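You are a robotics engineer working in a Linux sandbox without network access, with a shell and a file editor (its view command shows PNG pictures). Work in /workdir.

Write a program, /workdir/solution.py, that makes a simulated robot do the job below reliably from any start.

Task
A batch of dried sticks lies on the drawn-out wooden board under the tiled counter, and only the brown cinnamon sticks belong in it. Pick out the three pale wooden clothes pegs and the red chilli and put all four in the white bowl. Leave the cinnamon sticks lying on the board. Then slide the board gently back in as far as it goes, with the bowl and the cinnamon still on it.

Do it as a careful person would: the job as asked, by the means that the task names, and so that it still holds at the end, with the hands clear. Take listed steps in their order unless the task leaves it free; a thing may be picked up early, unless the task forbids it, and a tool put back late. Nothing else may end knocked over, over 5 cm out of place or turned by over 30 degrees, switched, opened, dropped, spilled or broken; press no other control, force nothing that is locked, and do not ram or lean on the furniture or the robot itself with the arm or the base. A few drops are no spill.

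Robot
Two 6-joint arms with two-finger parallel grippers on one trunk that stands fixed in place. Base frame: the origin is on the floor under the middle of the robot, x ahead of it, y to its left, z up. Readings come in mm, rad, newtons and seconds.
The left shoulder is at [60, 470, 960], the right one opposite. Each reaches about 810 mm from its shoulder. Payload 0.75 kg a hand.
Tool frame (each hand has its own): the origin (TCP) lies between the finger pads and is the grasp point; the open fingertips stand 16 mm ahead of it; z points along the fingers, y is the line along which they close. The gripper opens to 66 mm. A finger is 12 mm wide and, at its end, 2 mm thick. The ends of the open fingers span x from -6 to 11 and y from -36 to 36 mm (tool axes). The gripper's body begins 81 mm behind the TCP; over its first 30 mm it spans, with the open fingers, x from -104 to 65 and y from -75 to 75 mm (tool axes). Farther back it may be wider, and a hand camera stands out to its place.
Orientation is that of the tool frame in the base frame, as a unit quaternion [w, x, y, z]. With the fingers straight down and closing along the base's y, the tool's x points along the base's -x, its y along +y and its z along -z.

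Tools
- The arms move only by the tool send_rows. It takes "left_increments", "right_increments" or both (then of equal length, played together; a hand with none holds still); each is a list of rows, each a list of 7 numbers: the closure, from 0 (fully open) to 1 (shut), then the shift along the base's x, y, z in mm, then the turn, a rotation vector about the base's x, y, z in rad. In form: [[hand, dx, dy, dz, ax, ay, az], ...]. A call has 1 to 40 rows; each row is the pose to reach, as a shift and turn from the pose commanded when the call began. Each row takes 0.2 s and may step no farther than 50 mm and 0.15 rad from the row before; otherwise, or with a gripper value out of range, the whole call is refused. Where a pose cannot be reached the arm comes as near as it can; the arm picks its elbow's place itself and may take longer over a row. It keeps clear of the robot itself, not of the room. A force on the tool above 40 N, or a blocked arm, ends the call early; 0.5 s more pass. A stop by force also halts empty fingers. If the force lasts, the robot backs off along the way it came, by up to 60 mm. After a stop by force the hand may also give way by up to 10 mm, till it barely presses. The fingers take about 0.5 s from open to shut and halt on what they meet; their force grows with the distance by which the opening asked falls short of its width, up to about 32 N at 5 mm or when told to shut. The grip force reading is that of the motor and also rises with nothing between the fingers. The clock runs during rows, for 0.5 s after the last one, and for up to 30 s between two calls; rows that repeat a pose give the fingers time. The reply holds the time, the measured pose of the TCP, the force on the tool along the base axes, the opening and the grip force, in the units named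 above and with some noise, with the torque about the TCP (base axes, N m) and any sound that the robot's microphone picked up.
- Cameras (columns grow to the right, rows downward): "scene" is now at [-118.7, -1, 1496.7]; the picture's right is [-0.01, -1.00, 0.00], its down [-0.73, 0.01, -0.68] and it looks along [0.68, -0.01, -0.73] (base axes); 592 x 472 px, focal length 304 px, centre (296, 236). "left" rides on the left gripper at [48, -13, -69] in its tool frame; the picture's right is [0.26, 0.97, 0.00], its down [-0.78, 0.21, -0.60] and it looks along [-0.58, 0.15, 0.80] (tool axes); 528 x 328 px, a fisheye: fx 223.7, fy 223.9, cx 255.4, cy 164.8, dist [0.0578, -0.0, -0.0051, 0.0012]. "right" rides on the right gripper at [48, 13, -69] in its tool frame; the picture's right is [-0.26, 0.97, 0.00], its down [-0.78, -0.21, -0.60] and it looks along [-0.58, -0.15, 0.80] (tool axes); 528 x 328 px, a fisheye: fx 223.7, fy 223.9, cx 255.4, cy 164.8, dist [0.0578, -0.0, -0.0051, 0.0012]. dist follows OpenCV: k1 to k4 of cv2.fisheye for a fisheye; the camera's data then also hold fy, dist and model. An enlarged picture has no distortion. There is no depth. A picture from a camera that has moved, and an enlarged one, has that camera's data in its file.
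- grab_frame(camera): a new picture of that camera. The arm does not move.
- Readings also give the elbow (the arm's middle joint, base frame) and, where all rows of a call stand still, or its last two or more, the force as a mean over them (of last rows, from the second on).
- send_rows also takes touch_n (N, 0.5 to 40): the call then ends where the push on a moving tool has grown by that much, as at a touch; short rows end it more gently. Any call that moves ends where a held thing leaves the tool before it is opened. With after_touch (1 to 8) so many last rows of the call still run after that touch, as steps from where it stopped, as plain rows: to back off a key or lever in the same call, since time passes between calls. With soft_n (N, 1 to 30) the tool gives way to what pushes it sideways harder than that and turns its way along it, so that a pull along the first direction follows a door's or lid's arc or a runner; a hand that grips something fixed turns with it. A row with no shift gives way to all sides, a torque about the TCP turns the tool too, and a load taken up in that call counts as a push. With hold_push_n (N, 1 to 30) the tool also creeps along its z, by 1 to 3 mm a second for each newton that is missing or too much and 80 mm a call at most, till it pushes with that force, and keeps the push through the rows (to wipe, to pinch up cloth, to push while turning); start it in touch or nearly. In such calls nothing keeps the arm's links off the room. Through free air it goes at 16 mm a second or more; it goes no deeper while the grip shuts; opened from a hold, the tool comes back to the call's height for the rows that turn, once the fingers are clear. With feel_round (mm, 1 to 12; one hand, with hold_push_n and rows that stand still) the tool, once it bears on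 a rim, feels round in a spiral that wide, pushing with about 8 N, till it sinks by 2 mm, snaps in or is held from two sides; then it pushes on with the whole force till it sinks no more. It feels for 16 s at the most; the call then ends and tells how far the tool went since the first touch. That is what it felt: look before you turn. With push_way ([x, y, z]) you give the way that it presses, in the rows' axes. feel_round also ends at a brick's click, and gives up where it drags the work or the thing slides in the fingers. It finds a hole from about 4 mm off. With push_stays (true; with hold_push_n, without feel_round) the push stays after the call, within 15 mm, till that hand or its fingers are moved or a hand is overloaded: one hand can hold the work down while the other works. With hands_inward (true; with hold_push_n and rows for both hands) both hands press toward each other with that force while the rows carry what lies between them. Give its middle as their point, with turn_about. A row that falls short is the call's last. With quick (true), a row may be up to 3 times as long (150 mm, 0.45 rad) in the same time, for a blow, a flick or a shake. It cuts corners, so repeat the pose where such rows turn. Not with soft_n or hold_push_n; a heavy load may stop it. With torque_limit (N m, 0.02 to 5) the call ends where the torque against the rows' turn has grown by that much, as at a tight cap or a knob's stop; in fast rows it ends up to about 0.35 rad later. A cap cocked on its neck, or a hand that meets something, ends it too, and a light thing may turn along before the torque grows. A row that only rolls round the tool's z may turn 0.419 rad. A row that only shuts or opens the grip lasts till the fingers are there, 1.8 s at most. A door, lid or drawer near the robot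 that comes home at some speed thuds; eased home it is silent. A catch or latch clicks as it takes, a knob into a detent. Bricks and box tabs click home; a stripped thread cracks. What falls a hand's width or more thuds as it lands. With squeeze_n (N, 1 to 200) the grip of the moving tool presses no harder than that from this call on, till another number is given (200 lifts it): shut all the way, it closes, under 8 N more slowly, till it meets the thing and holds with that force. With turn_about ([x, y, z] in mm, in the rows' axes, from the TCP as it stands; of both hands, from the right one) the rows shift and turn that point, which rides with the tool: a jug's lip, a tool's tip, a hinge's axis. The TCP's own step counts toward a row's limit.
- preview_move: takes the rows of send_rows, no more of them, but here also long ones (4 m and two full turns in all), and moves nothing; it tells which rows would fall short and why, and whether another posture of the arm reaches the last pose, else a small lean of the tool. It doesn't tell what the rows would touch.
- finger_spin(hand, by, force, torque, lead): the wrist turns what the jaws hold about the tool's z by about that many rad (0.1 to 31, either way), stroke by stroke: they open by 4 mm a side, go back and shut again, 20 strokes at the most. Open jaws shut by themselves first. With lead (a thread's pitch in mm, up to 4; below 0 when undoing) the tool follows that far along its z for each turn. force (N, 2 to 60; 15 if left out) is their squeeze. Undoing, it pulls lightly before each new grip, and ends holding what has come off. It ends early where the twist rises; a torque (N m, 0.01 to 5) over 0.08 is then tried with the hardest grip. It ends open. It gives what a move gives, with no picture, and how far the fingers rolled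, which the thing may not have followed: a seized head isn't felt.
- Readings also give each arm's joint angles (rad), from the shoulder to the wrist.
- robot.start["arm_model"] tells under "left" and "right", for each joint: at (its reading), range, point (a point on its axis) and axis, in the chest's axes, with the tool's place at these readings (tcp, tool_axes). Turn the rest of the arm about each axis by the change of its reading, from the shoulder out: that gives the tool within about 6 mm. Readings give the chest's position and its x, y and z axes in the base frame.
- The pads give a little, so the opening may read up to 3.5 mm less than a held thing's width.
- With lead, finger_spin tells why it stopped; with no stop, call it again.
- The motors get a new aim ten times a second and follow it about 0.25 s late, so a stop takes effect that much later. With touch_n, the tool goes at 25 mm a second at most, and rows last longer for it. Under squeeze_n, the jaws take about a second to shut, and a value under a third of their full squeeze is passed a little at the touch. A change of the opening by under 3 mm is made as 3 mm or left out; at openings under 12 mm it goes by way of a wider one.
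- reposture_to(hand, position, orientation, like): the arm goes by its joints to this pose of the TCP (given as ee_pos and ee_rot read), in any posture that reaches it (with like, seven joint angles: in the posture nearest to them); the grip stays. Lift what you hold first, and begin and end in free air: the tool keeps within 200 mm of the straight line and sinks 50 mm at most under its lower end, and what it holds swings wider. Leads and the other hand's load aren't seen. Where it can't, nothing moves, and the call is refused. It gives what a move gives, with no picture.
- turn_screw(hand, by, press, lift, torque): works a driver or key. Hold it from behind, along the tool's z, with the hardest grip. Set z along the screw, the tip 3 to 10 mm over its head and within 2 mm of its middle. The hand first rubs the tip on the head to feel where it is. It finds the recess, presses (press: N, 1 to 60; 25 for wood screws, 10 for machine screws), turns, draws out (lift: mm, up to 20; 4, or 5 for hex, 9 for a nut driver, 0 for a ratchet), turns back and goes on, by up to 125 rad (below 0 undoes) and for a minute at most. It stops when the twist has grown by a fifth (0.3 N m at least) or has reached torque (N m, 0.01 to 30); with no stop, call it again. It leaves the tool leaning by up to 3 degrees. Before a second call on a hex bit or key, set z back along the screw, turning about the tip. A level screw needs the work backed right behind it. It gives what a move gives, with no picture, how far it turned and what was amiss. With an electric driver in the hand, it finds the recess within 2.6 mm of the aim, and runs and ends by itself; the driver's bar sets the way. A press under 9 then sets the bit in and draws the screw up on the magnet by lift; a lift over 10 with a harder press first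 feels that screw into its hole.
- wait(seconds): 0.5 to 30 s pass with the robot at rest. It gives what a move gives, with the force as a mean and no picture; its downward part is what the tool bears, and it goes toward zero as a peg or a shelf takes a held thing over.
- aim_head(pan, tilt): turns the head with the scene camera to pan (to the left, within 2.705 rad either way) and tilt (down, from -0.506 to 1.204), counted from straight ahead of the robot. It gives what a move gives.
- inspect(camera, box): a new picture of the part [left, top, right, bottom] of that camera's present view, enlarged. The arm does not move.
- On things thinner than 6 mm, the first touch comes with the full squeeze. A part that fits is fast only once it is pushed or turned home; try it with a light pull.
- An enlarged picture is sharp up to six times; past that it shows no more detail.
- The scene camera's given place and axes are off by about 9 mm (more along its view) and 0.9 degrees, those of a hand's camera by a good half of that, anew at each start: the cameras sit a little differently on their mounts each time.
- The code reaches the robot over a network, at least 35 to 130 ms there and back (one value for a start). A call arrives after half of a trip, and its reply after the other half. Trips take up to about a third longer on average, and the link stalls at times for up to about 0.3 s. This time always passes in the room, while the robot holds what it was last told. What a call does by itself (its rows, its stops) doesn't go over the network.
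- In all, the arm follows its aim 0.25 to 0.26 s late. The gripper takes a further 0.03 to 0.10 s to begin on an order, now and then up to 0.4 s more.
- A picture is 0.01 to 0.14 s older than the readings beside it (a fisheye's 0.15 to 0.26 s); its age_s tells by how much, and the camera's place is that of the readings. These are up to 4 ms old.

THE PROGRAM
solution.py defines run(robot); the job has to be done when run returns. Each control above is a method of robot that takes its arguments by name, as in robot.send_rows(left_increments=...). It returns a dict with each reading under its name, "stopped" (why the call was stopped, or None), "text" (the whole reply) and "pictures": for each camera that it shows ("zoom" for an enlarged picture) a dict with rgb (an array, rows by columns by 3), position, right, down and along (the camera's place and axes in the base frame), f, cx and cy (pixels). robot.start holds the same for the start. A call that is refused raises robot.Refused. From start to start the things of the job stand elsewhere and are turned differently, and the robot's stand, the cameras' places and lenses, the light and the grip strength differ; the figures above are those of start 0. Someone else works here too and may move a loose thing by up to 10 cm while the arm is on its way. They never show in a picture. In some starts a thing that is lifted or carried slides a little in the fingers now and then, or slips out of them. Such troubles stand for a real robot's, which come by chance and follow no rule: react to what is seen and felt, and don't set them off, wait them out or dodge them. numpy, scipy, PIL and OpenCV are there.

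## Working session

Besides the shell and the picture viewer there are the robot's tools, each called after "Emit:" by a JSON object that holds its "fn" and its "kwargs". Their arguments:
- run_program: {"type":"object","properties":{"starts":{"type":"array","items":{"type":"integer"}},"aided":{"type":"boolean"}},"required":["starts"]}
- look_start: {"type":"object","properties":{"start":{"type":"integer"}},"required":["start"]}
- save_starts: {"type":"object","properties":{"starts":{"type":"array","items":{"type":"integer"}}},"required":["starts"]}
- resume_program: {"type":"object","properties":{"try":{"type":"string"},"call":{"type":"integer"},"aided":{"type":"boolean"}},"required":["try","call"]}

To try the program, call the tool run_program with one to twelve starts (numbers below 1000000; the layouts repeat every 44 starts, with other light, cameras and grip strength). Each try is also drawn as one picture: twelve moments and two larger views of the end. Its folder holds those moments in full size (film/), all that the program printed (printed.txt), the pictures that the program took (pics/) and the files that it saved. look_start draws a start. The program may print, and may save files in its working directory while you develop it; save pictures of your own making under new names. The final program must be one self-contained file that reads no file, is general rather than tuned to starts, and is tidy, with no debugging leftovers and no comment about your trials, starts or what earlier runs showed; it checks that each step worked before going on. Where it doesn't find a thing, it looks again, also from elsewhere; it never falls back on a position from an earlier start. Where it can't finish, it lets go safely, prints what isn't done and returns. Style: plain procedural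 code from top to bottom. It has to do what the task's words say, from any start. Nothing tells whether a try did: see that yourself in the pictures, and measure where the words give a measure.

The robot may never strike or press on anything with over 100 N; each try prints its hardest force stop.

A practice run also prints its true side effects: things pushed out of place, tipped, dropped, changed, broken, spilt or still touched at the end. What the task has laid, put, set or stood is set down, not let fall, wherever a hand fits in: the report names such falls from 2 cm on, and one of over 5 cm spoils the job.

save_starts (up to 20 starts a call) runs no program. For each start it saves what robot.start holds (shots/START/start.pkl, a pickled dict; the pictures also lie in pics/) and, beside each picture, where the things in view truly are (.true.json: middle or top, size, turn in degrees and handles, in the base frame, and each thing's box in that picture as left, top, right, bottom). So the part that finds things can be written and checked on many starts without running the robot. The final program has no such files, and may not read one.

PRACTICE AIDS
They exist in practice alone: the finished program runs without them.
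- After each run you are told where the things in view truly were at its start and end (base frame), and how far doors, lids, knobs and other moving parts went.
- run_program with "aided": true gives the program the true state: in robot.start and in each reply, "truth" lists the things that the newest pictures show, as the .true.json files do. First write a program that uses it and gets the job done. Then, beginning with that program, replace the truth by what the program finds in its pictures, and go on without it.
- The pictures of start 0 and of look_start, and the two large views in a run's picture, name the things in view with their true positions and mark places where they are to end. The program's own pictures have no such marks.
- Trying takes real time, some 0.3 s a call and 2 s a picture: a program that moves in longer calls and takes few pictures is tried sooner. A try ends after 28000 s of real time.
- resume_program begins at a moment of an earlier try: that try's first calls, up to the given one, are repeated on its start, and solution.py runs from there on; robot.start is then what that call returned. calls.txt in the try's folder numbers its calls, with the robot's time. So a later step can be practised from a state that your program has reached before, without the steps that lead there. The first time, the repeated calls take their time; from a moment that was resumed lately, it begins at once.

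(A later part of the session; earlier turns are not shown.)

View /workdir/dev/m0.png

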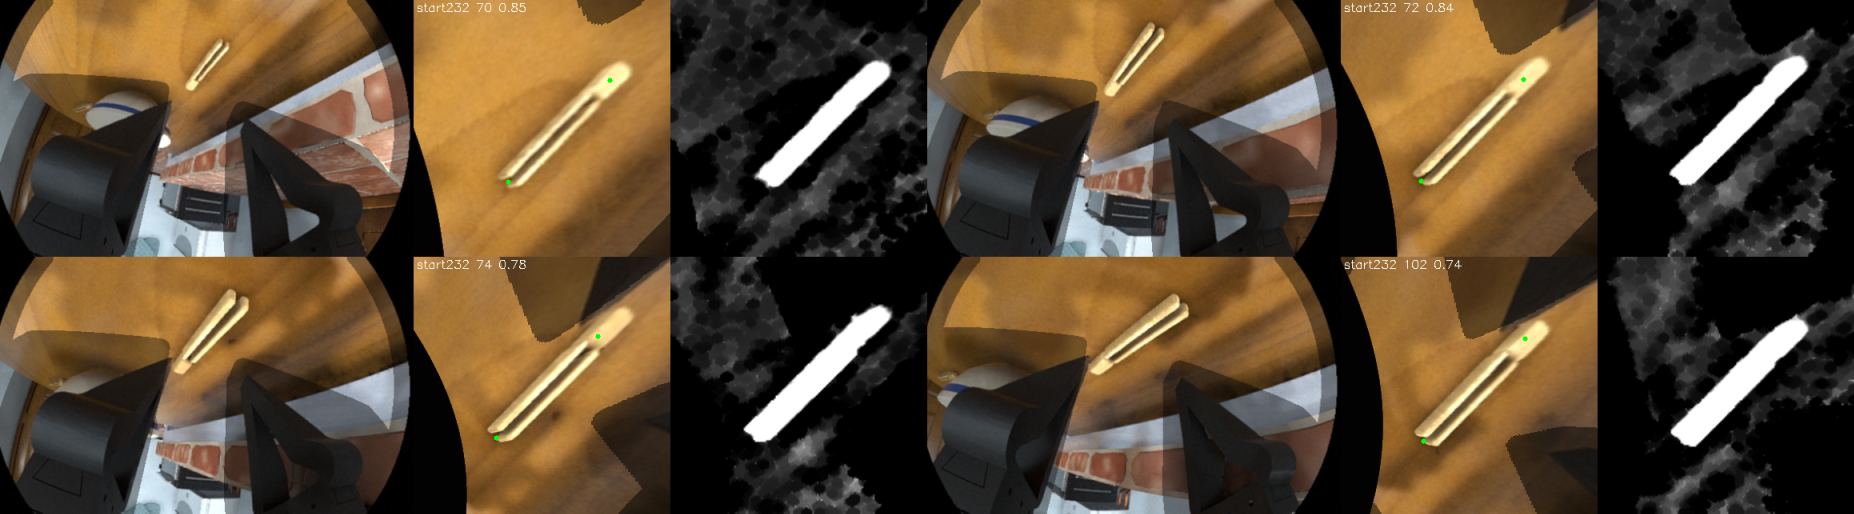

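```bash
cd /workdir; ls; wc -l dev/parts/*.py; cat dev/build.sh; cat dev/ed.py; cat dev/parts/p0_head.py dev/parts/p1_arm.py
```

```text
dev
pics
runs
shots
solution.py
start0
   73 dev/parts/p0_head.py
  161 dev/parts/p1_arm.py
  339 dev/parts/p2_vision.py
  312 dev/parts/p3_plan.py
  461 dev/parts/p4_job.py
 1346 total
#!/bin/bash
cd /workdir/dev; cat parts/p[0-4]_*.py > ../solution.py
[ "$1" = dbg ] && cat dbg.py >> ../solution.py
python3 -m py_compile ../solution.py && wc -l ../solution.py; rm -rf ../__pycache__
import re
def sub(f,a,b,n=1):
    f='/workdir/dev/parts/'+f; s=open(f).read(); assert s.count(a)==n,(f,a,s.count(a)); open(f,'w').write(s.replace(a,b))
def subfn(f,name,new):
    f='/workdir/dev/parts/'+f; s=open(f).read(); m=re.search(r'^def '+name+r'\(.*?(?=^def |^# ---|\Z)',s,re.S|re.M); assert m,name
    open(f,'w').write(s[:m.start()]+(new.strip('\n')+'\n\n\n' if new.strip() else '')+s[m.end():])
H,A,V,P,J='p0_head.py','p1_arm.py','p2_vision.py','p3_plan.py','p4_job.py'
"""Put the clothes pegs and the chilli in the bowl, then slide the board in.

Lengths are in mm and angles in rad. Places are in the robot's base frame.
"""
import cv2
import numpy as np
from scipy.optimize import minimize
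from scipy.spatial.transform import Rotation

UP = np.array([0.0, 0.0, 1.0])

# The robot.
SHOULDER = {"left": np.array([60.0, 470.0, 960.0]), "right": np.array([60.0, -470.0, 960.0])}
UPPER_ARM, FOREARM, HAND = 305.9, 300.1, 200.0
LOWEST_UPPER_ARM = 1.419    # from the vertical
FINGERTIP = 16.0            # ahead of the TCP
FULL_OPENING = 66.0

# The furniture: a board with straight sides and a half-elliptic nose, under a counter.
BOARD_TOP, BOARD_THICKNESS = 800.0, 28.0
BOARD_HALF_WIDTH, BOARD_NOSE = 314.0, 262.0
RAIL_BOTTOM, COUNTER_TOP = 831.0, 892.0
BOARD_HOME = 144.0          # about this much of the board stands out when it is at its stop

# The things. The bowl's outside is given as (radius, height) from its foot to its rim.
BOWL_PROFILE = np.array([(34.0, 800.0), (54.0, 816.0), (66.0, 838.0), (74.0, 861.0)])
RIM_RADIUS, RIM_HEIGHT = BOWL_PROFILE[-1]
LENGTH = {"peg": 90.0, "chilli": 68.0, "cinnamon": 80.0}
THICKNESS = 12.0
WANTED = {"peg": 3, "chilli": 1}
SURE_FIT = {"peg": 0.5, "chilli": 0.32, "cinnamon": 0.45}
FAINT = 0.55                                # share of that fit at which a thing may still be there
SQUEEZE = {"peg": 20.0, "chilli": 6.0}      # N
PILE = (8.0, 20.0, 30.0, 34.0)              # over the bowl's foot, with none to three things in it
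LEEWAY = 46.0                               # how far from its place the bowl may end

# The hand's ways.
CLEAR_HEIGHT = RIM_HEIGHT + 45.0            # fingertips pass over everything on the board
FAR_HEIGHT, NEAR_HEIGHT = 105.0, 30.0       # over a pose, where the hand's camera looks
STRAIGHT_LIFT = 35.0                        # before a lifted thing moves sideways
RAKE = 40.0                                 # how far a thing is drawn that is hard to take where it lies
RELEASE_OPENING, HOOK_OPENING = 24.0, 48.0
HOOK_RADIUS, HOOK_DEPTH = 61.0, 18.0        # where a fingertip meets the inside of the bowl, below its rim
PUSH_RUN_UP = 60.0

latest = {}     # the robot's newest readings
closure = {}    # what each gripper was last told


def unit(angle):
    """The level unit vector(s) at this angle from the base's x."""
    angle = np.asarray(angle, float)
    return np.stack([np.cos(angle), np.sin(angle), np.zeros_like(angle)], -1)


def level(vector):
    """The vector(s) without their upward part."""
    return vector * np.array([1.0, 1.0, 0.0])


def norm(vector):
    return np.linalg.norm(vector, axis=-1)


def bearing(vector):
    return np.arctan2(vector[..., 1], vector[..., 0])


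def grid(*axes):
    """Every combination of the given values, as one flat array for each axis."""
    return [a.ravel() for a in np.meshgrid(*[np.asarray(a, float) for a in axes], indexing="ij")]


# ---------------------------------------------------------------- the arms

def attitude(heading, pitch, roll=0.0):
    """Fingers down, then pitched toward the heading and rolled to the left of it."""
    angles = np.stack(np.broadcast_arrays(heading, roll, np.pi - pitch), -1)
    return Rotation.from_euler("ZXY", angles).as_matrix()


def solve_joints(hand, position, rotation):
    """Joint angles for the pose(s), and the slack (about in mm) before the nearest limit of the arm."""
    wrist = position - HAND * rotation[..., 2] - SHOULDER[hand]
    span, waist = norm(wrist), bearing(wrist)
    slope = np.arctan2(norm(level(wrist)), wrist[..., 2])
    upper = slope - np.arccos(np.minimum((UPPER_ARM ** 2 + span ** 2 - FOREARM ** 2) / (2 * UPPER_ARM * span), 1.0))
    fore = slope + np.arccos(np.minimum((FOREARM ** 2 + span ** 2 - UPPER_ARM ** 2) / (2 * FOREARM * span), 1.0))
    turn = np.swapaxes(Rotation.from_euler("ZY", np.stack([waist, fore], -1)).as_matrix(), -1, -2) @ rotation
    twist = np.arctan2(turn[..., 1, 2], turn[..., 0, 2])
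    bend = np.arccos(np.clip(turn[..., 2, 2], -1.0, 1.0))
    spin = np.arctan2(turn[..., 2, 1], -turn[..., 2, 0])
    slack = np.min([UPPER_ARM + FOREARM - 4.0 - span, 250.0 * (LOWEST_UPPER_ARM - upper), 100.0 * (bend - 0.2),
                    100.0 * (2.2 - bend), 60.0 * (2.0 - np.abs(twist)), 60.0 * (3.0 - np.abs(spin))], 0)
    return np.stack([waist, upper, fore, twist, bend, spin], -1), slack


def forward(hand, joints):
    """The TCP's positions and rotations for an array of joint angles."""
    upper = Rotation.from_euler("ZY", joints[:, [0, 1]])
    fore = Rotation.from_euler("ZY", joints[:, [0, 2]])
    tool = fore * Rotation.from_euler("ZYZ", joints[:, 3:])
    return SHOULDER[hand] + UPPER_ARM * upper.apply(UP) + FOREARM * fore.apply(UP) + HAND * tool.apply(UP), tool.as_matrix()


def gripper_points(opening):
    """Points on the two fingers, and on the body with its cameras, in the tool frame."""
    behind, x, y, side = grid(np.arange(0, 92, 7), (-1, 0, 1), (0, 1), (-1, 1))
    fingers = np.stack([x * np.minimum(6 + 0.42 * behind, 30),
                        side * (opening / 2 + y * np.minimum(2 + 0.45 * behind, 25)), FINGERTIP - behind], -1)
    rail = grid((-30, 30), np.linspace(-75, 75, 7), (-81, -111))
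    cameras = grid((-104, -70, 45, 65), (-25, 0, 25), (-75, -111))
    return fingers, np.vstack([np.stack(rail, -1), np.stack(cameras, -1)])


def carried(points, position, rotation):
    """Tool frame points as they lie at the pose(s)."""
    return position[..., None, :] + points @ np.swapaxes(rotation, -1, -2)


def pose(hand):
    w, x, y, z = latest[f"{hand}_ee_rot"]
    return np.array(latest[f"{hand}_ee_pos"], float), Rotation.from_quat([x, y, z, w]).as_matrix()


def turn_between(start, end):
    """The rotation vector(s) that take one attitude to the other."""
    return Rotation.from_matrix(end @ np.swapaxes(start, -1, -2)).as_rotvec()


def send(robot, hand, steps, **options):
    """Play shifts and turns with the hand's present closure. Tells whether they ran to their end."""
    rows = [[closure[hand], *map(float, step)] for step in steps]
    try:
        latest.update(robot.send_rows(**{f"{hand}_increments": rows}, **options))
    except robot.Refused:
        return False
    return latest["stopped"] is None


def follow(robot, hand, positions, rotations):
    """Go through these poses, a row each, and come to rest."""
    position, rotation = pose(hand)
    positions, rotations = np.vstack([positions, positions[-1:]]), np.vstack([rotations, rotations[-1:]])
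    for first in range(0, len(positions), 22):
        part = slice(first, first + 22)
        if not send(robot, hand, np.hstack([positions[part] - position, turn_between(rotation, rotations[part])])):
            return False
        position, rotation = positions[part][-1], rotations[part][-1]
    return True


def glide(robot, hand, position, rotation, step=15.0):
    """Move in a straight line, by at most `step` a row."""
    start, facing = pose(hand)
    turn = turn_between(facing, rotation)
    count = int(np.ceil(max(norm(position - start) / step, norm(turn) / 0.08, 1.0)))
    shares = np.arange(1, count + 1)[:, None] / count
    return follow(robot, hand, start + shares * (position - start), Rotation.from_rotvec(shares * turn).as_matrix() @ facing)


def swing(robot, hand, position, rotation, step=30.0):
    """Move joint by joint, which keeps within the arm's limits, and never dip on the way."""
    start, facing = pose(hand)
    shares = np.linspace(0.0, 1.0, 400)[:, None]
    joints = (1 - shares) * solve_joints(hand, start, facing)[0] + shares * solve_joints(hand, position, rotation)[0]
    positions, rotations = forward(hand, joints)
    positions[:, 2] = np.maximum(positions[:, 2], np.linspace(start[2], position[2], 400))
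    effort = np.cumsum(np.maximum(norm(np.diff(positions, axis=0)) / step, norm(turn_between(rotations[:-1], rotations[1:])) / 0.1))
    rows = 1 + np.searchsorted(effort, np.linspace(0.0, effort[-1], int(effort[-1]) + 2)[1:])
    return follow(robot, hand, positions[rows], rotations[rows])


def settle(robot, hand, position, rotation, tolerance=3.0):
    """Correct what the soft joints leave short of the pose. Tells whether the hand got near it."""
    for _ in range(6):
        now, facing = pose(hand)
        if norm(position - now) < tolerance and norm(turn_between(facing, rotation)) < 0.05:
            break
        if not glide(robot, hand, position, rotation):
            return False
    return norm(position - pose(hand)[0]) < tolerance + 10.0


def open_to(robot, hand, opening):
    closure[hand] = float(np.clip(1.0 - opening / FULL_OPENING, 0.0, 1.0))
    send(robot, hand, np.zeros((3, 6)))


def shut(robot, hand, force, press):
    """Close the fingers with this force. Meanwhile the hand is told to sink by `press`, to keep them on the board."""
    closure[hand] = 1.0
    send(robot, hand, np.tile([0.0, 0.0, -press, 0.0, 0.0, 0.0], (7, 1)), squeeze_n=force)
    if press:
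        send(robot, hand, [[0.0, 0.0, press, 0.0, 0.0, 0.0]])


def lower(robot, hand, position, rotation):
    """Sink in short steps to the position, or till the hand bears lightly on something. Gives the height that is left."""
    pressed = 0.0
    for _ in range(30):
        now, load = pose(hand)[0], latest[f"{hand}_wrist_force"][2]
        if now[2] < position[2] + 1.0 or pressed > (6.0 if load > 10.0 else 14.0):
            break
        drop = min(max(0.4 * (now[2] - position[2]), 4.0), 12.0)
        if not glide(robot, hand, level(now if pressed else position) + (now[2] - drop) * UP, rotation, step=6.0):
            break
        sunk = now[2] - pose(hand)[0][2]
        pressed = pressed + drop - sunk if load > 3.0 and sunk < 0.3 * drop else 0.0
    if pressed > 6.0:
        send(robot, hand, [[0.0, 0.0, pressed, 0.0, 0.0, 0.0]])
    return pose(hand)[0][2] - position[2]


def rise(robot, hand, height):
    """Bring the fingertips up to this height, and a little back toward the shoulder. Tells whether they got there."""
    for _ in range(6):
        position, rotation = pose(hand)
        climb = height - (position + FINGERTIP * rotation[:, 2])[2]
        if climb < 10.0:
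            return True
        back = level(SHOULDER[hand] - position)
        glide(robot, hand, position + (climb + 18.0) * (UP + 0.2 * back / norm(back)), rotation)
    return False


def park(robot, hand):
    """Take the hand up and out of the head camera's view of the board."""
    place = SHOULDER[hand] + np.array([190.0, -30.0 * np.sign(SHOULDER[hand][1]), 150.0])
    for _ in range(5):
        if norm(pose(hand)[0] - place) > 40.0 and rise(robot, hand, CLEAR_HEIGHT):
            swing(robot, hand, place, attitude(0.0, 0.0), step=40.0)
```

```bash
cd /workdir; cat dev/parts/p2_vision.py
```

```text
# ---------------------------------------------------------------- pictures

def project(picture, points):
    """Pixels at which the points appear; far outside for points behind the camera."""
    offset = points - picture["position"]
    x, y, z = offset @ picture["right"], offset @ picture["down"], offset @ picture["along"]
    if picture.get("model") == "fisheye":
        radius = np.hypot(x, y) + 1e-9
        angle = np.minimum(np.arctan2(radius, z), 1.5)
        scale = angle * np.polyval([*picture["dist"][::-1], 1.0], angle ** 2) / radius
    else:
        scale = 1.0 / np.maximum(z, 1.0)
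    return np.stack([picture["cx"] + picture["f"] * x * scale,
                     picture["cy"] + picture.get("fy", picture["f"]) * y * scale], -1)


def sample(image, pixels):
    """The image's values at a two-dimensional array of pixels, zero outside of it."""
    pixels = np.clip(pixels, -9, 9999).astype(np.float32)
    return cv2.remap(image.astype(np.float32), pixels[..., 0], pixels[..., 1], cv2.INTER_LINEAR)


def top_view(picture, middle, half, height, step):
    """The picture as seen on a level square: its points, log colours and which are in sight."""
    ticks = np.arange(-half, half + step / 2, step)
    x, y = np.meshgrid(middle[0] + ticks, middle[1] + ticks)
    points = np.stack([x, y, np.full_like(x, height)], -1)
    pixels = project(picture, points)
    clear = picture.get("clear", np.ones(picture["rgb"].shape[:2]))
    return points, np.log(sample(picture["rgb"], pixels) + 4.0), sample(clear, pixels) > 0.99


def cast(picture, points, height):
    """Where the points seem to lie on the level plane at this height."""
    eye = picture["position"]
    return eye + (points - eye) * ((eye[2] - height) / np.maximum(eye[2] - points[..., 2], 1.0))[..., None]


def fill_hull(shape, pixels):
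    mask = np.zeros(shape, np.uint8)
    corners = np.round(np.clip(pixels, -4000, 4000) * 16).astype(np.int32)
    cv2.fillConvexPoly(mask, cv2.convexHull(corners.reshape(-1, 2)), 1, shift=4)
    return mask > 0


def grow(mask, pixels):
    """The mask widened by so many pixels, or narrowed where that number is negative."""
    disc = cv2.getStructuringElement(cv2.MORPH_ELLIPSE, (2 * abs(pixels) + 1,) * 2)
    return (cv2.dilate if pixels > 0 else cv2.erode)(mask.astype(np.uint8), disc) > 0


def match(image, weights):
    """The weighted sum of the image round each of its points."""
    return cv2.filter2D(image.astype(np.float32), -1, weights, borderType=cv2.BORDER_CONSTANT)


def peak(score, points):
    """The place of the highest score, refined between the grid's points, and that score."""
    row, column = np.unravel_index(score.argmax(), score.shape)
    near = np.s_[max(row - 2, 0):row + 3, max(column - 2, 0):column + 3]
    weight = np.maximum(score[near] - 0.85 * abs(score[row, column]), 0.0) + 1e-9
    return np.tensordot(weight, points[near], 2) / weight.sum(), score[row, column]


def log_colour(picture):
    return np.log(cv2.GaussianBlur(picture["rgb"].astype(np.float32), (0, 0), 0.8) + 4.0)


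def climb(contrast, x, widths):
    """Improve the numbers x for the highest contrast(x, width), with ever narrower edges."""
    for width in widths:
        simplex = np.vstack([x, x + 0.55 * width * np.eye(len(x))])
        x = minimize(lambda x: -contrast(x, width), x, method="Nelder-Mead",
                     options={"initial_simplex": simplex, "xatol": 0.2, "fatol": 1e-4}).x
    return x


# ---------------------------------------------------------------- the board

def board_axes(board):
    """The direction in which the board slides in, and the one across it to the left."""
    return unit(board["heading"]), unit(board["heading"] + np.pi / 2)


def on_board(board, points):
    """How far behind the board's front and how far to the left of its middle the points lie."""
    inward, left = board_axes(board)
    return (points - board["front"]) @ inward, (points - board["front"]) @ left


def inside_edge(board, points):
    """How far the points lie inside the board's outline."""
    depth, side = on_board(board, points)
    ahead = np.maximum(BOARD_NOSE - depth, 0.0) / BOARD_NOSE
    across = np.abs(side) / BOARD_HALF_WIDTH + 1e-9
    radius = np.hypot(ahead, across)
    return (1.0 - radius) * radius / np.hypot(ahead / BOARD_NOSE, across / BOARD_HALF_WIDTH)


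def board_outline(board, eye):
    """Points round the free part of the board as the eye sees it, and their outward normals."""
    inward, left = board_axes(board)
    angle = np.linspace(-np.pi / 2, np.pi / 2, 61)
    straight = np.linspace(BOARD_NOSE, BOARD_NOSE + 150.0, 12)
    depth = np.r_[straight, BOARD_NOSE * (1 - np.cos(angle)), straight]
    angle = np.r_[np.full(12, -np.pi / 2), angle, np.full(12, np.pi / 2)]
    points = board["front"] + np.outer(depth, inward) + np.outer(BOARD_HALF_WIDTH * np.sin(angle), left)
    normals = np.outer(-np.cos(angle) / BOARD_NOSE, inward) + np.outer(np.sin(angle) / BOARD_HALF_WIDTH, left)
    normals /= norm(normals)[:, None]
    facing = ((eye - points) * normals).sum(1) > 0
    return points - np.outer(facing, BOARD_THICKNESS * UP), normals


def woodness(picture):
    """How strongly each pixel has the board's warm yellow, from 0 to 1."""
    red, green, blue = np.moveaxis(cv2.GaussianBlur(picture["rgb"].astype(np.float32), (0, 0), 0.8), -1, 0)
    yellow = np.maximum(np.minimum(green - blue, 0.7 * (red - blue)), 0.0)
    return np.minimum(yellow / max(np.percentile(yellow, 95), 1.0), 1.0)


def edge_contrast(picture, wood, points, normals, width):
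    """For each point, how much more wood there is just inside it than just outside."""
    offsets = np.array([-1.0, -0.4, 0.4, 1.0])[:, None, None] * width * normals
    values = sample(wood, project(picture, points + offsets))
    return values[:2].mean(0) - values[2:].mean(0)


def spot_board(picture):
    """Search for the board's shape wherever both arms could reach its front. Gives a rough pose."""
    step = 10.0
    points, _, _ = top_view(picture, (500.0, 0.0), 1000.0, BOARD_TOP, step)
    wood = sample(woodness(picture), project(picture, points)) ** 2
    reach = np.max([norm(level(points - shoulder)) for shoulder in SHOULDER.values()], 0)
    x, y = np.meshgrid(*[np.arange(-660.0, 661.0, step)] * 2)
    around = np.stack([x, y, np.zeros_like(x)], -1)
    found = []
    for heading in np.radians(np.arange(-72, 73, 8)):
        trial = {"front": np.zeros(3), "heading": heading}
        inside, depth = inside_edge(trial, around), on_board(trial, around)[0]
        top = (inside > 0) & (depth < 420)
        beyond = (inside > -60) & (depth < 580) & ((inside < -10) | (depth > 520))
        score = match(wood, top / top.sum() - beyond / beyond.sum())
        front, fit = peak(np.where(reach < 850, score, -1.0), points)
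        found.append({"front": front, "heading": heading, "fit": fit})
    return max(found, key=lambda board: board["fit"])


def lowered(picture, distance):
    """The picture with its camera taken to be so much lower than it says."""
    return dict(picture, position=picture["position"] - distance * UP)


def fit_board(picture, rough):
    """Fit the board's outline, the rail over it, and how much lower the camera is than it says."""
    wood, colour = woodness(picture), log_colour(picture)
    warmth = np.minimum(colour[..., 0] - colour[..., 2], 1.0)

    def pose(x):
        sag = 2.0 * x[4]
        front = np.array([x[0], x[1], BOARD_TOP]) + sag * level(picture["along"]) / picture["along"][2]
        return {"front": front, "heading": x[2] / 300.0, "counter": x[3], "sag": sag}

    def contrast(x, width):
        board = pose(x)
        view = lowered(picture, board["sag"])
        inward, left = board_axes(board)
        rail = level(board["front"]) + board["counter"] * inward + RAIL_BOTTOM * UP + np.outer(np.arange(-270, 271, 20), left)
        return (edge_contrast(view, wood, *board_outline(board, view["position"]), width).mean()
                + 0.5 * edge_contrast(view, warmth, rail, np.tile(inward, (len(rail), 1)), width).mean())

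    fits = []
    for low in (-10.0, 0.0, 10.0):
        x = max(([*rough["front"][:2], 300.0 * rough["heading"], depth, low] for depth in range(380, 560, 5)),
                key=lambda x: contrast(x, 30.0))
        x = climb(contrast, np.array(x), (30.0, 15.0, 8.0, 4.0))
        fits.append(dict(pose(x), fit=contrast(x, 6.0)))
    return max(fits, key=lambda board: board["fit"])


# ---------------------------------------------------------------- the bowl

def bowl_points(middle):
    rings = BOWL_PROFILE[:, :1, None] * unit(np.linspace(0, 2 * np.pi, 48, endpoint=False))
    return level(middle) + rings + BOWL_PROFILE[:, 1:, None] * UP


def find_bowl(picture, board, guess, radius):
    """Match the bowl's white silhouette within this radius of the guess. Gives the middle of its rim and the fit."""
    step, guess = 2.0, level(guess) + RIM_HEIGHT * UP
    for half in (radius, 20.0):
        points, colour, seen = top_view(picture, guess, half + 150.0, RIM_HEIGHT, step)
        if seen.sum() < 500:
            return guess, 0.0
        blue = colour[..., 2] - colour[..., 0]
        wood, china = np.percentile(blue[seen], [20, 97])
        white = np.clip((blue - wood) / max(china - wood, 0.5) * 4.0 - 2.2, -1.0, 1.0) * seen
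        outline = (cast(picture, bowl_points(guess), RIM_HEIGHT) - guess)[..., :2] / step + 75
        body, mouth = fill_hull((151, 151), outline), fill_hull((151, 151), outline[-1])
        inner, outer = mouth & ~grow(mouth, -4), grow(mouth, 4) & ~body
        shape = 0.4 * inner / inner.sum() - 0.4 * outer / outer.sum() + 0.2 * mouth / mouth.sum()
        possible = (inside_edge(board, points) > -10.0) & (on_board(board, points)[0] < board["counter"] - 40.0)
        guess, fit = peak(np.where(possible & (norm(level(points - guess)) < half), match(white, shape), -1.0), points)
    return guess, fit


def fit_rim(picture, guess):
    """Fit the bowl's rim with its height and tilt left free. Gives its middle, its upward normal and the fit."""
    around = unit(np.linspace(0, 2 * np.pi, 120, endpoint=False))
    inside = project(picture, guess + np.array([0.65, 0.85])[:, None, None] * RIM_RADIUS * around)
    seen = sample(picture["clear"], inside) > 0.99
    if seen.sum() < 40:
        return guess, UP, 0.0
    colour, white = log_colour(picture), 1.0
    for value, spread in ((colour[..., 2] - colour[..., 0], 0.23), (colour[..., 2], 0.35)):
        white = white * np.clip(2.0 + (value - np.percentile(sample(value, inside)[seen], 70)) / spread, 0.0, 1.0)

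    def contrast(x, width):
        rim = project(picture, x[:3] + RIM_RADIUS * around + np.outer(around[:, :2] @ x[3:], UP))
        outward = (np.roll(rim, 1, 0) - np.roll(rim, -1, 0))[:, ::-1] * (1.0, -1.0)
        pixels = rim + np.array([-1.0, -0.4, 0.4, 1.0])[:, None, None] * 1.5 * width * outward / norm(outward)[:, None]
        values, clear = sample(white, pixels), sample(picture["clear"], pixels).min(0) > 0.99
        unlikely = ((x[2] - RIM_HEIGHT) / 70.0) ** 2 + (norm(x[3:]) / 30.0) ** 2
        return (values[:2].mean(0) - values[2:].mean(0))[clear].sum() / (clear.sum() + 20.0) - unlikely

    x = climb(contrast, np.r_[guess, 0.0, 0.0], (12.0, 6.0, 2.5))
    return x[:3], np.r_[-x[3:] / RIM_RADIUS, 1.0], contrast(x, 3.0)


# ---------------------------------------------------------------- pegs, chilli and cinnamon

def from_thing(thing, points):
    """Distance of the points from the thing's surface."""
    offset, axis = points - thing["at"], unit(thing["yaw"])
    half = (LENGTH[thing["kind"]] - THICKNESS) / 2
    return norm(offset - np.clip(offset @ axis, -half, half)[..., None] * axis) - THICKNESS / 2


def bar(kind, yaw, offsets, step):
    """Weights that take the mean over a thing lying at this yaw, less the mean round about it."""
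    along, across = np.abs(offsets @ unit(yaw)), np.abs(offsets @ unit(yaw + np.pi / 2))

    def box(margin):
        return (np.clip((LENGTH[kind] / 2 + margin - along) / step + 0.5, 0.0, 1.0)
                * np.clip((THICKNESS / 2 + margin - across) / step + 0.5, 0.0, 1.0))

    body, around = box(0.0), box(9.0) - box(1.0)
    return (body / body.sum() - around / around.sum()).astype(np.float32)


def evidence(colour, seen, step):
    """For each kind of thing, how clearly each point's colour differs from the board's in that way."""
    def against_board(value):
        value = np.where(seen, value - np.median(value[seen]), 0.0)
        coarse = np.clip(value * 200 + 128, 0, 255).astype(np.uint8)
        return (value - (cv2.medianBlur(coarse, 2 * int(24 / step) + 1) - 128.0) / 200) * seen

    def closed(value, gap):
        disc = cv2.getStructuringElement(cv2.MORPH_ELLIPSE, (2 * int(gap / 2 / step) + 1,) * 2)
        return cv2.morphologyEx(np.clip(value, 0.0, 1.0), cv2.MORPH_CLOSE, disc)

    red, green, blue = np.moveaxis(colour, -1, 0)
    pale, lit = against_board(green - red), against_board(green) > -0.35
    # Glare makes the board pale too, but it leaves its hue as it is.
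    yellow = against_board((np.exp(green) - np.exp(blue)) / np.maximum(np.exp(red) - np.exp(blue), 15.0))
    ruddy = against_board(0.7 * red + 0.3 * blue - green)
    scarlet = closed((ruddy - 0.25) / 0.15, 8.0)
    return {"peg": closed(np.minimum(pale / 0.1, yellow / 0.04) * lit, 6.0),
            "chilli": scarlet,
            "cinnamon": np.clip((ruddy - 0.05) / 0.1, 0.0, 1.0) * ~grow(scarlet > 0.9, int(3 / step))}


def find_bars(kind, proof, points, doubt, step, most, unseen=None):
    """The best places for things of one kind, given the doubt about each place, each with its fit from 0 to 1.

    With `unseen`, a thing may run on into that part of the view.
    """
    yaws = np.radians(np.arange(0, 180, 6))
    x, y = np.meshgrid(*[np.arange(-round(57 / step), round(57 / step) + 1) * step] * 2)
    shapes = [bar(kind, yaw, np.stack([x, y, np.zeros_like(x)], -1), step) for yaw in yaws]
    scores = np.array([match(proof, shape) for shape in shapes])
    if unseen is not None:
        scores += [0.5 * match(unseen, np.maximum(shape, 0.0)) for shape in shapes]
    score, found = scores.max(0) - doubt, []
    for _ in range(most):
        at, by_yaw = peak(score, points)[0], scores.reshape(len(yaws), -1)[:, score.argmax()]
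        weight = np.maximum(by_yaw - 0.8 * abs(by_yaw.max()), 0.0) + 1e-9
        thing = {"kind": kind, "at": at, "yaw": np.angle(weight @ np.exp(2j * yaws)) / 2}
        found.append(dict(thing, fit=float((bar(kind, thing["yaw"], points - at, step) * proof).sum())))
        distance = from_thing(thing, points)
        proof = proof * (distance > 3.0)
        score[distance < 8.0] = -1.0
    return sorted(found, key=lambda thing: -thing["fit"])


def board_view(picture, world, middle, half, step, margin):
    """A top view at the things' height. Only the bare board counts as seen, not the bowl or what is beyond the edge."""
    points, colour, seen = top_view(picture, middle, half, BOARD_TOP + THICKNESS / 2, step)
    below = cast(picture, points, BOARD_TOP)
    bowl = fill_hull(seen.shape, (cast(picture, bowl_points(world["bowl"]), points[0, 0, 2]) - points[0, 0])[..., :2] / step)
    seen &= (inside_edge(world, below) > margin) & (on_board(world, below)[0] < world["counter"] + 15.0)
    return points, colour, seen & ~grow(bowl, int(margin / step))


def find_things(picture, world, margin):
    """Everything that may be lying on the board, looking no nearer than the margin to its edge and the bowl."""
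    step = 1.5
    points, colour, seen = board_view(picture, world, world["front"] + 230.0 * board_axes(world)[0], 390.0, step, margin)
    if seen.sum() < 2000:
        return []
    proofs, doubt = evidence(colour, seen, step), 1.0 * (inside_edge(world, points) < 0)
    return [thing for kind in LENGTH for thing in find_bars(kind, proofs[kind], points, doubt, step, 6)
            if thing["fit"] > FAINT * SURE_FIT[kind]]


def find_again(picture, world, thing, radius):
    """The best place for this thing, starting within the radius of where it was taken to be."""
    step, found = 1.0, thing
    for reach in (radius, 25.0):
        # The board's edge and the bowl are off by as much as the thing is, and may have masked a part of it.
        miss = found["at"] - thing["at"]
        shifted = dict(world, front=world["front"] + miss, bowl=world["bowl"] + miss)
        points, colour, seen = board_view(picture, shifted, found["at"], reach + 80.0, step, 2.0)
        if seen.sum() < 2000:
            return dict(thing, fit=0.0)
        proof, distance = evidence(colour, seen, step)[thing["kind"]], norm(points - found["at"])
        doubt = np.maximum(distance - 22.0, 0.0) / 100.0 + (distance > reach)
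        found = find_bars(thing["kind"], proof, points, doubt, step, 1, unseen=~seen)[0]
    return found


def judge_sag(picture, world, peg):
    """How much lower the fingertips hang than they read, judged by how large a peg appears from well over it."""
    sags = np.arange(-18.0, 37.0, 9.0)
    fits = np.array([find_again(lowered(picture, sag), world, peg, 45.0)["fit"] for sag in sags])
    weight = np.maximum(fits - fits.max() + 0.05, 0.0)
    # Most of it comes from a drooping wrist, which tells twice as much at that distance as at the fingertips.
    return 0.5 * np.average(sags, weights=weight)
```

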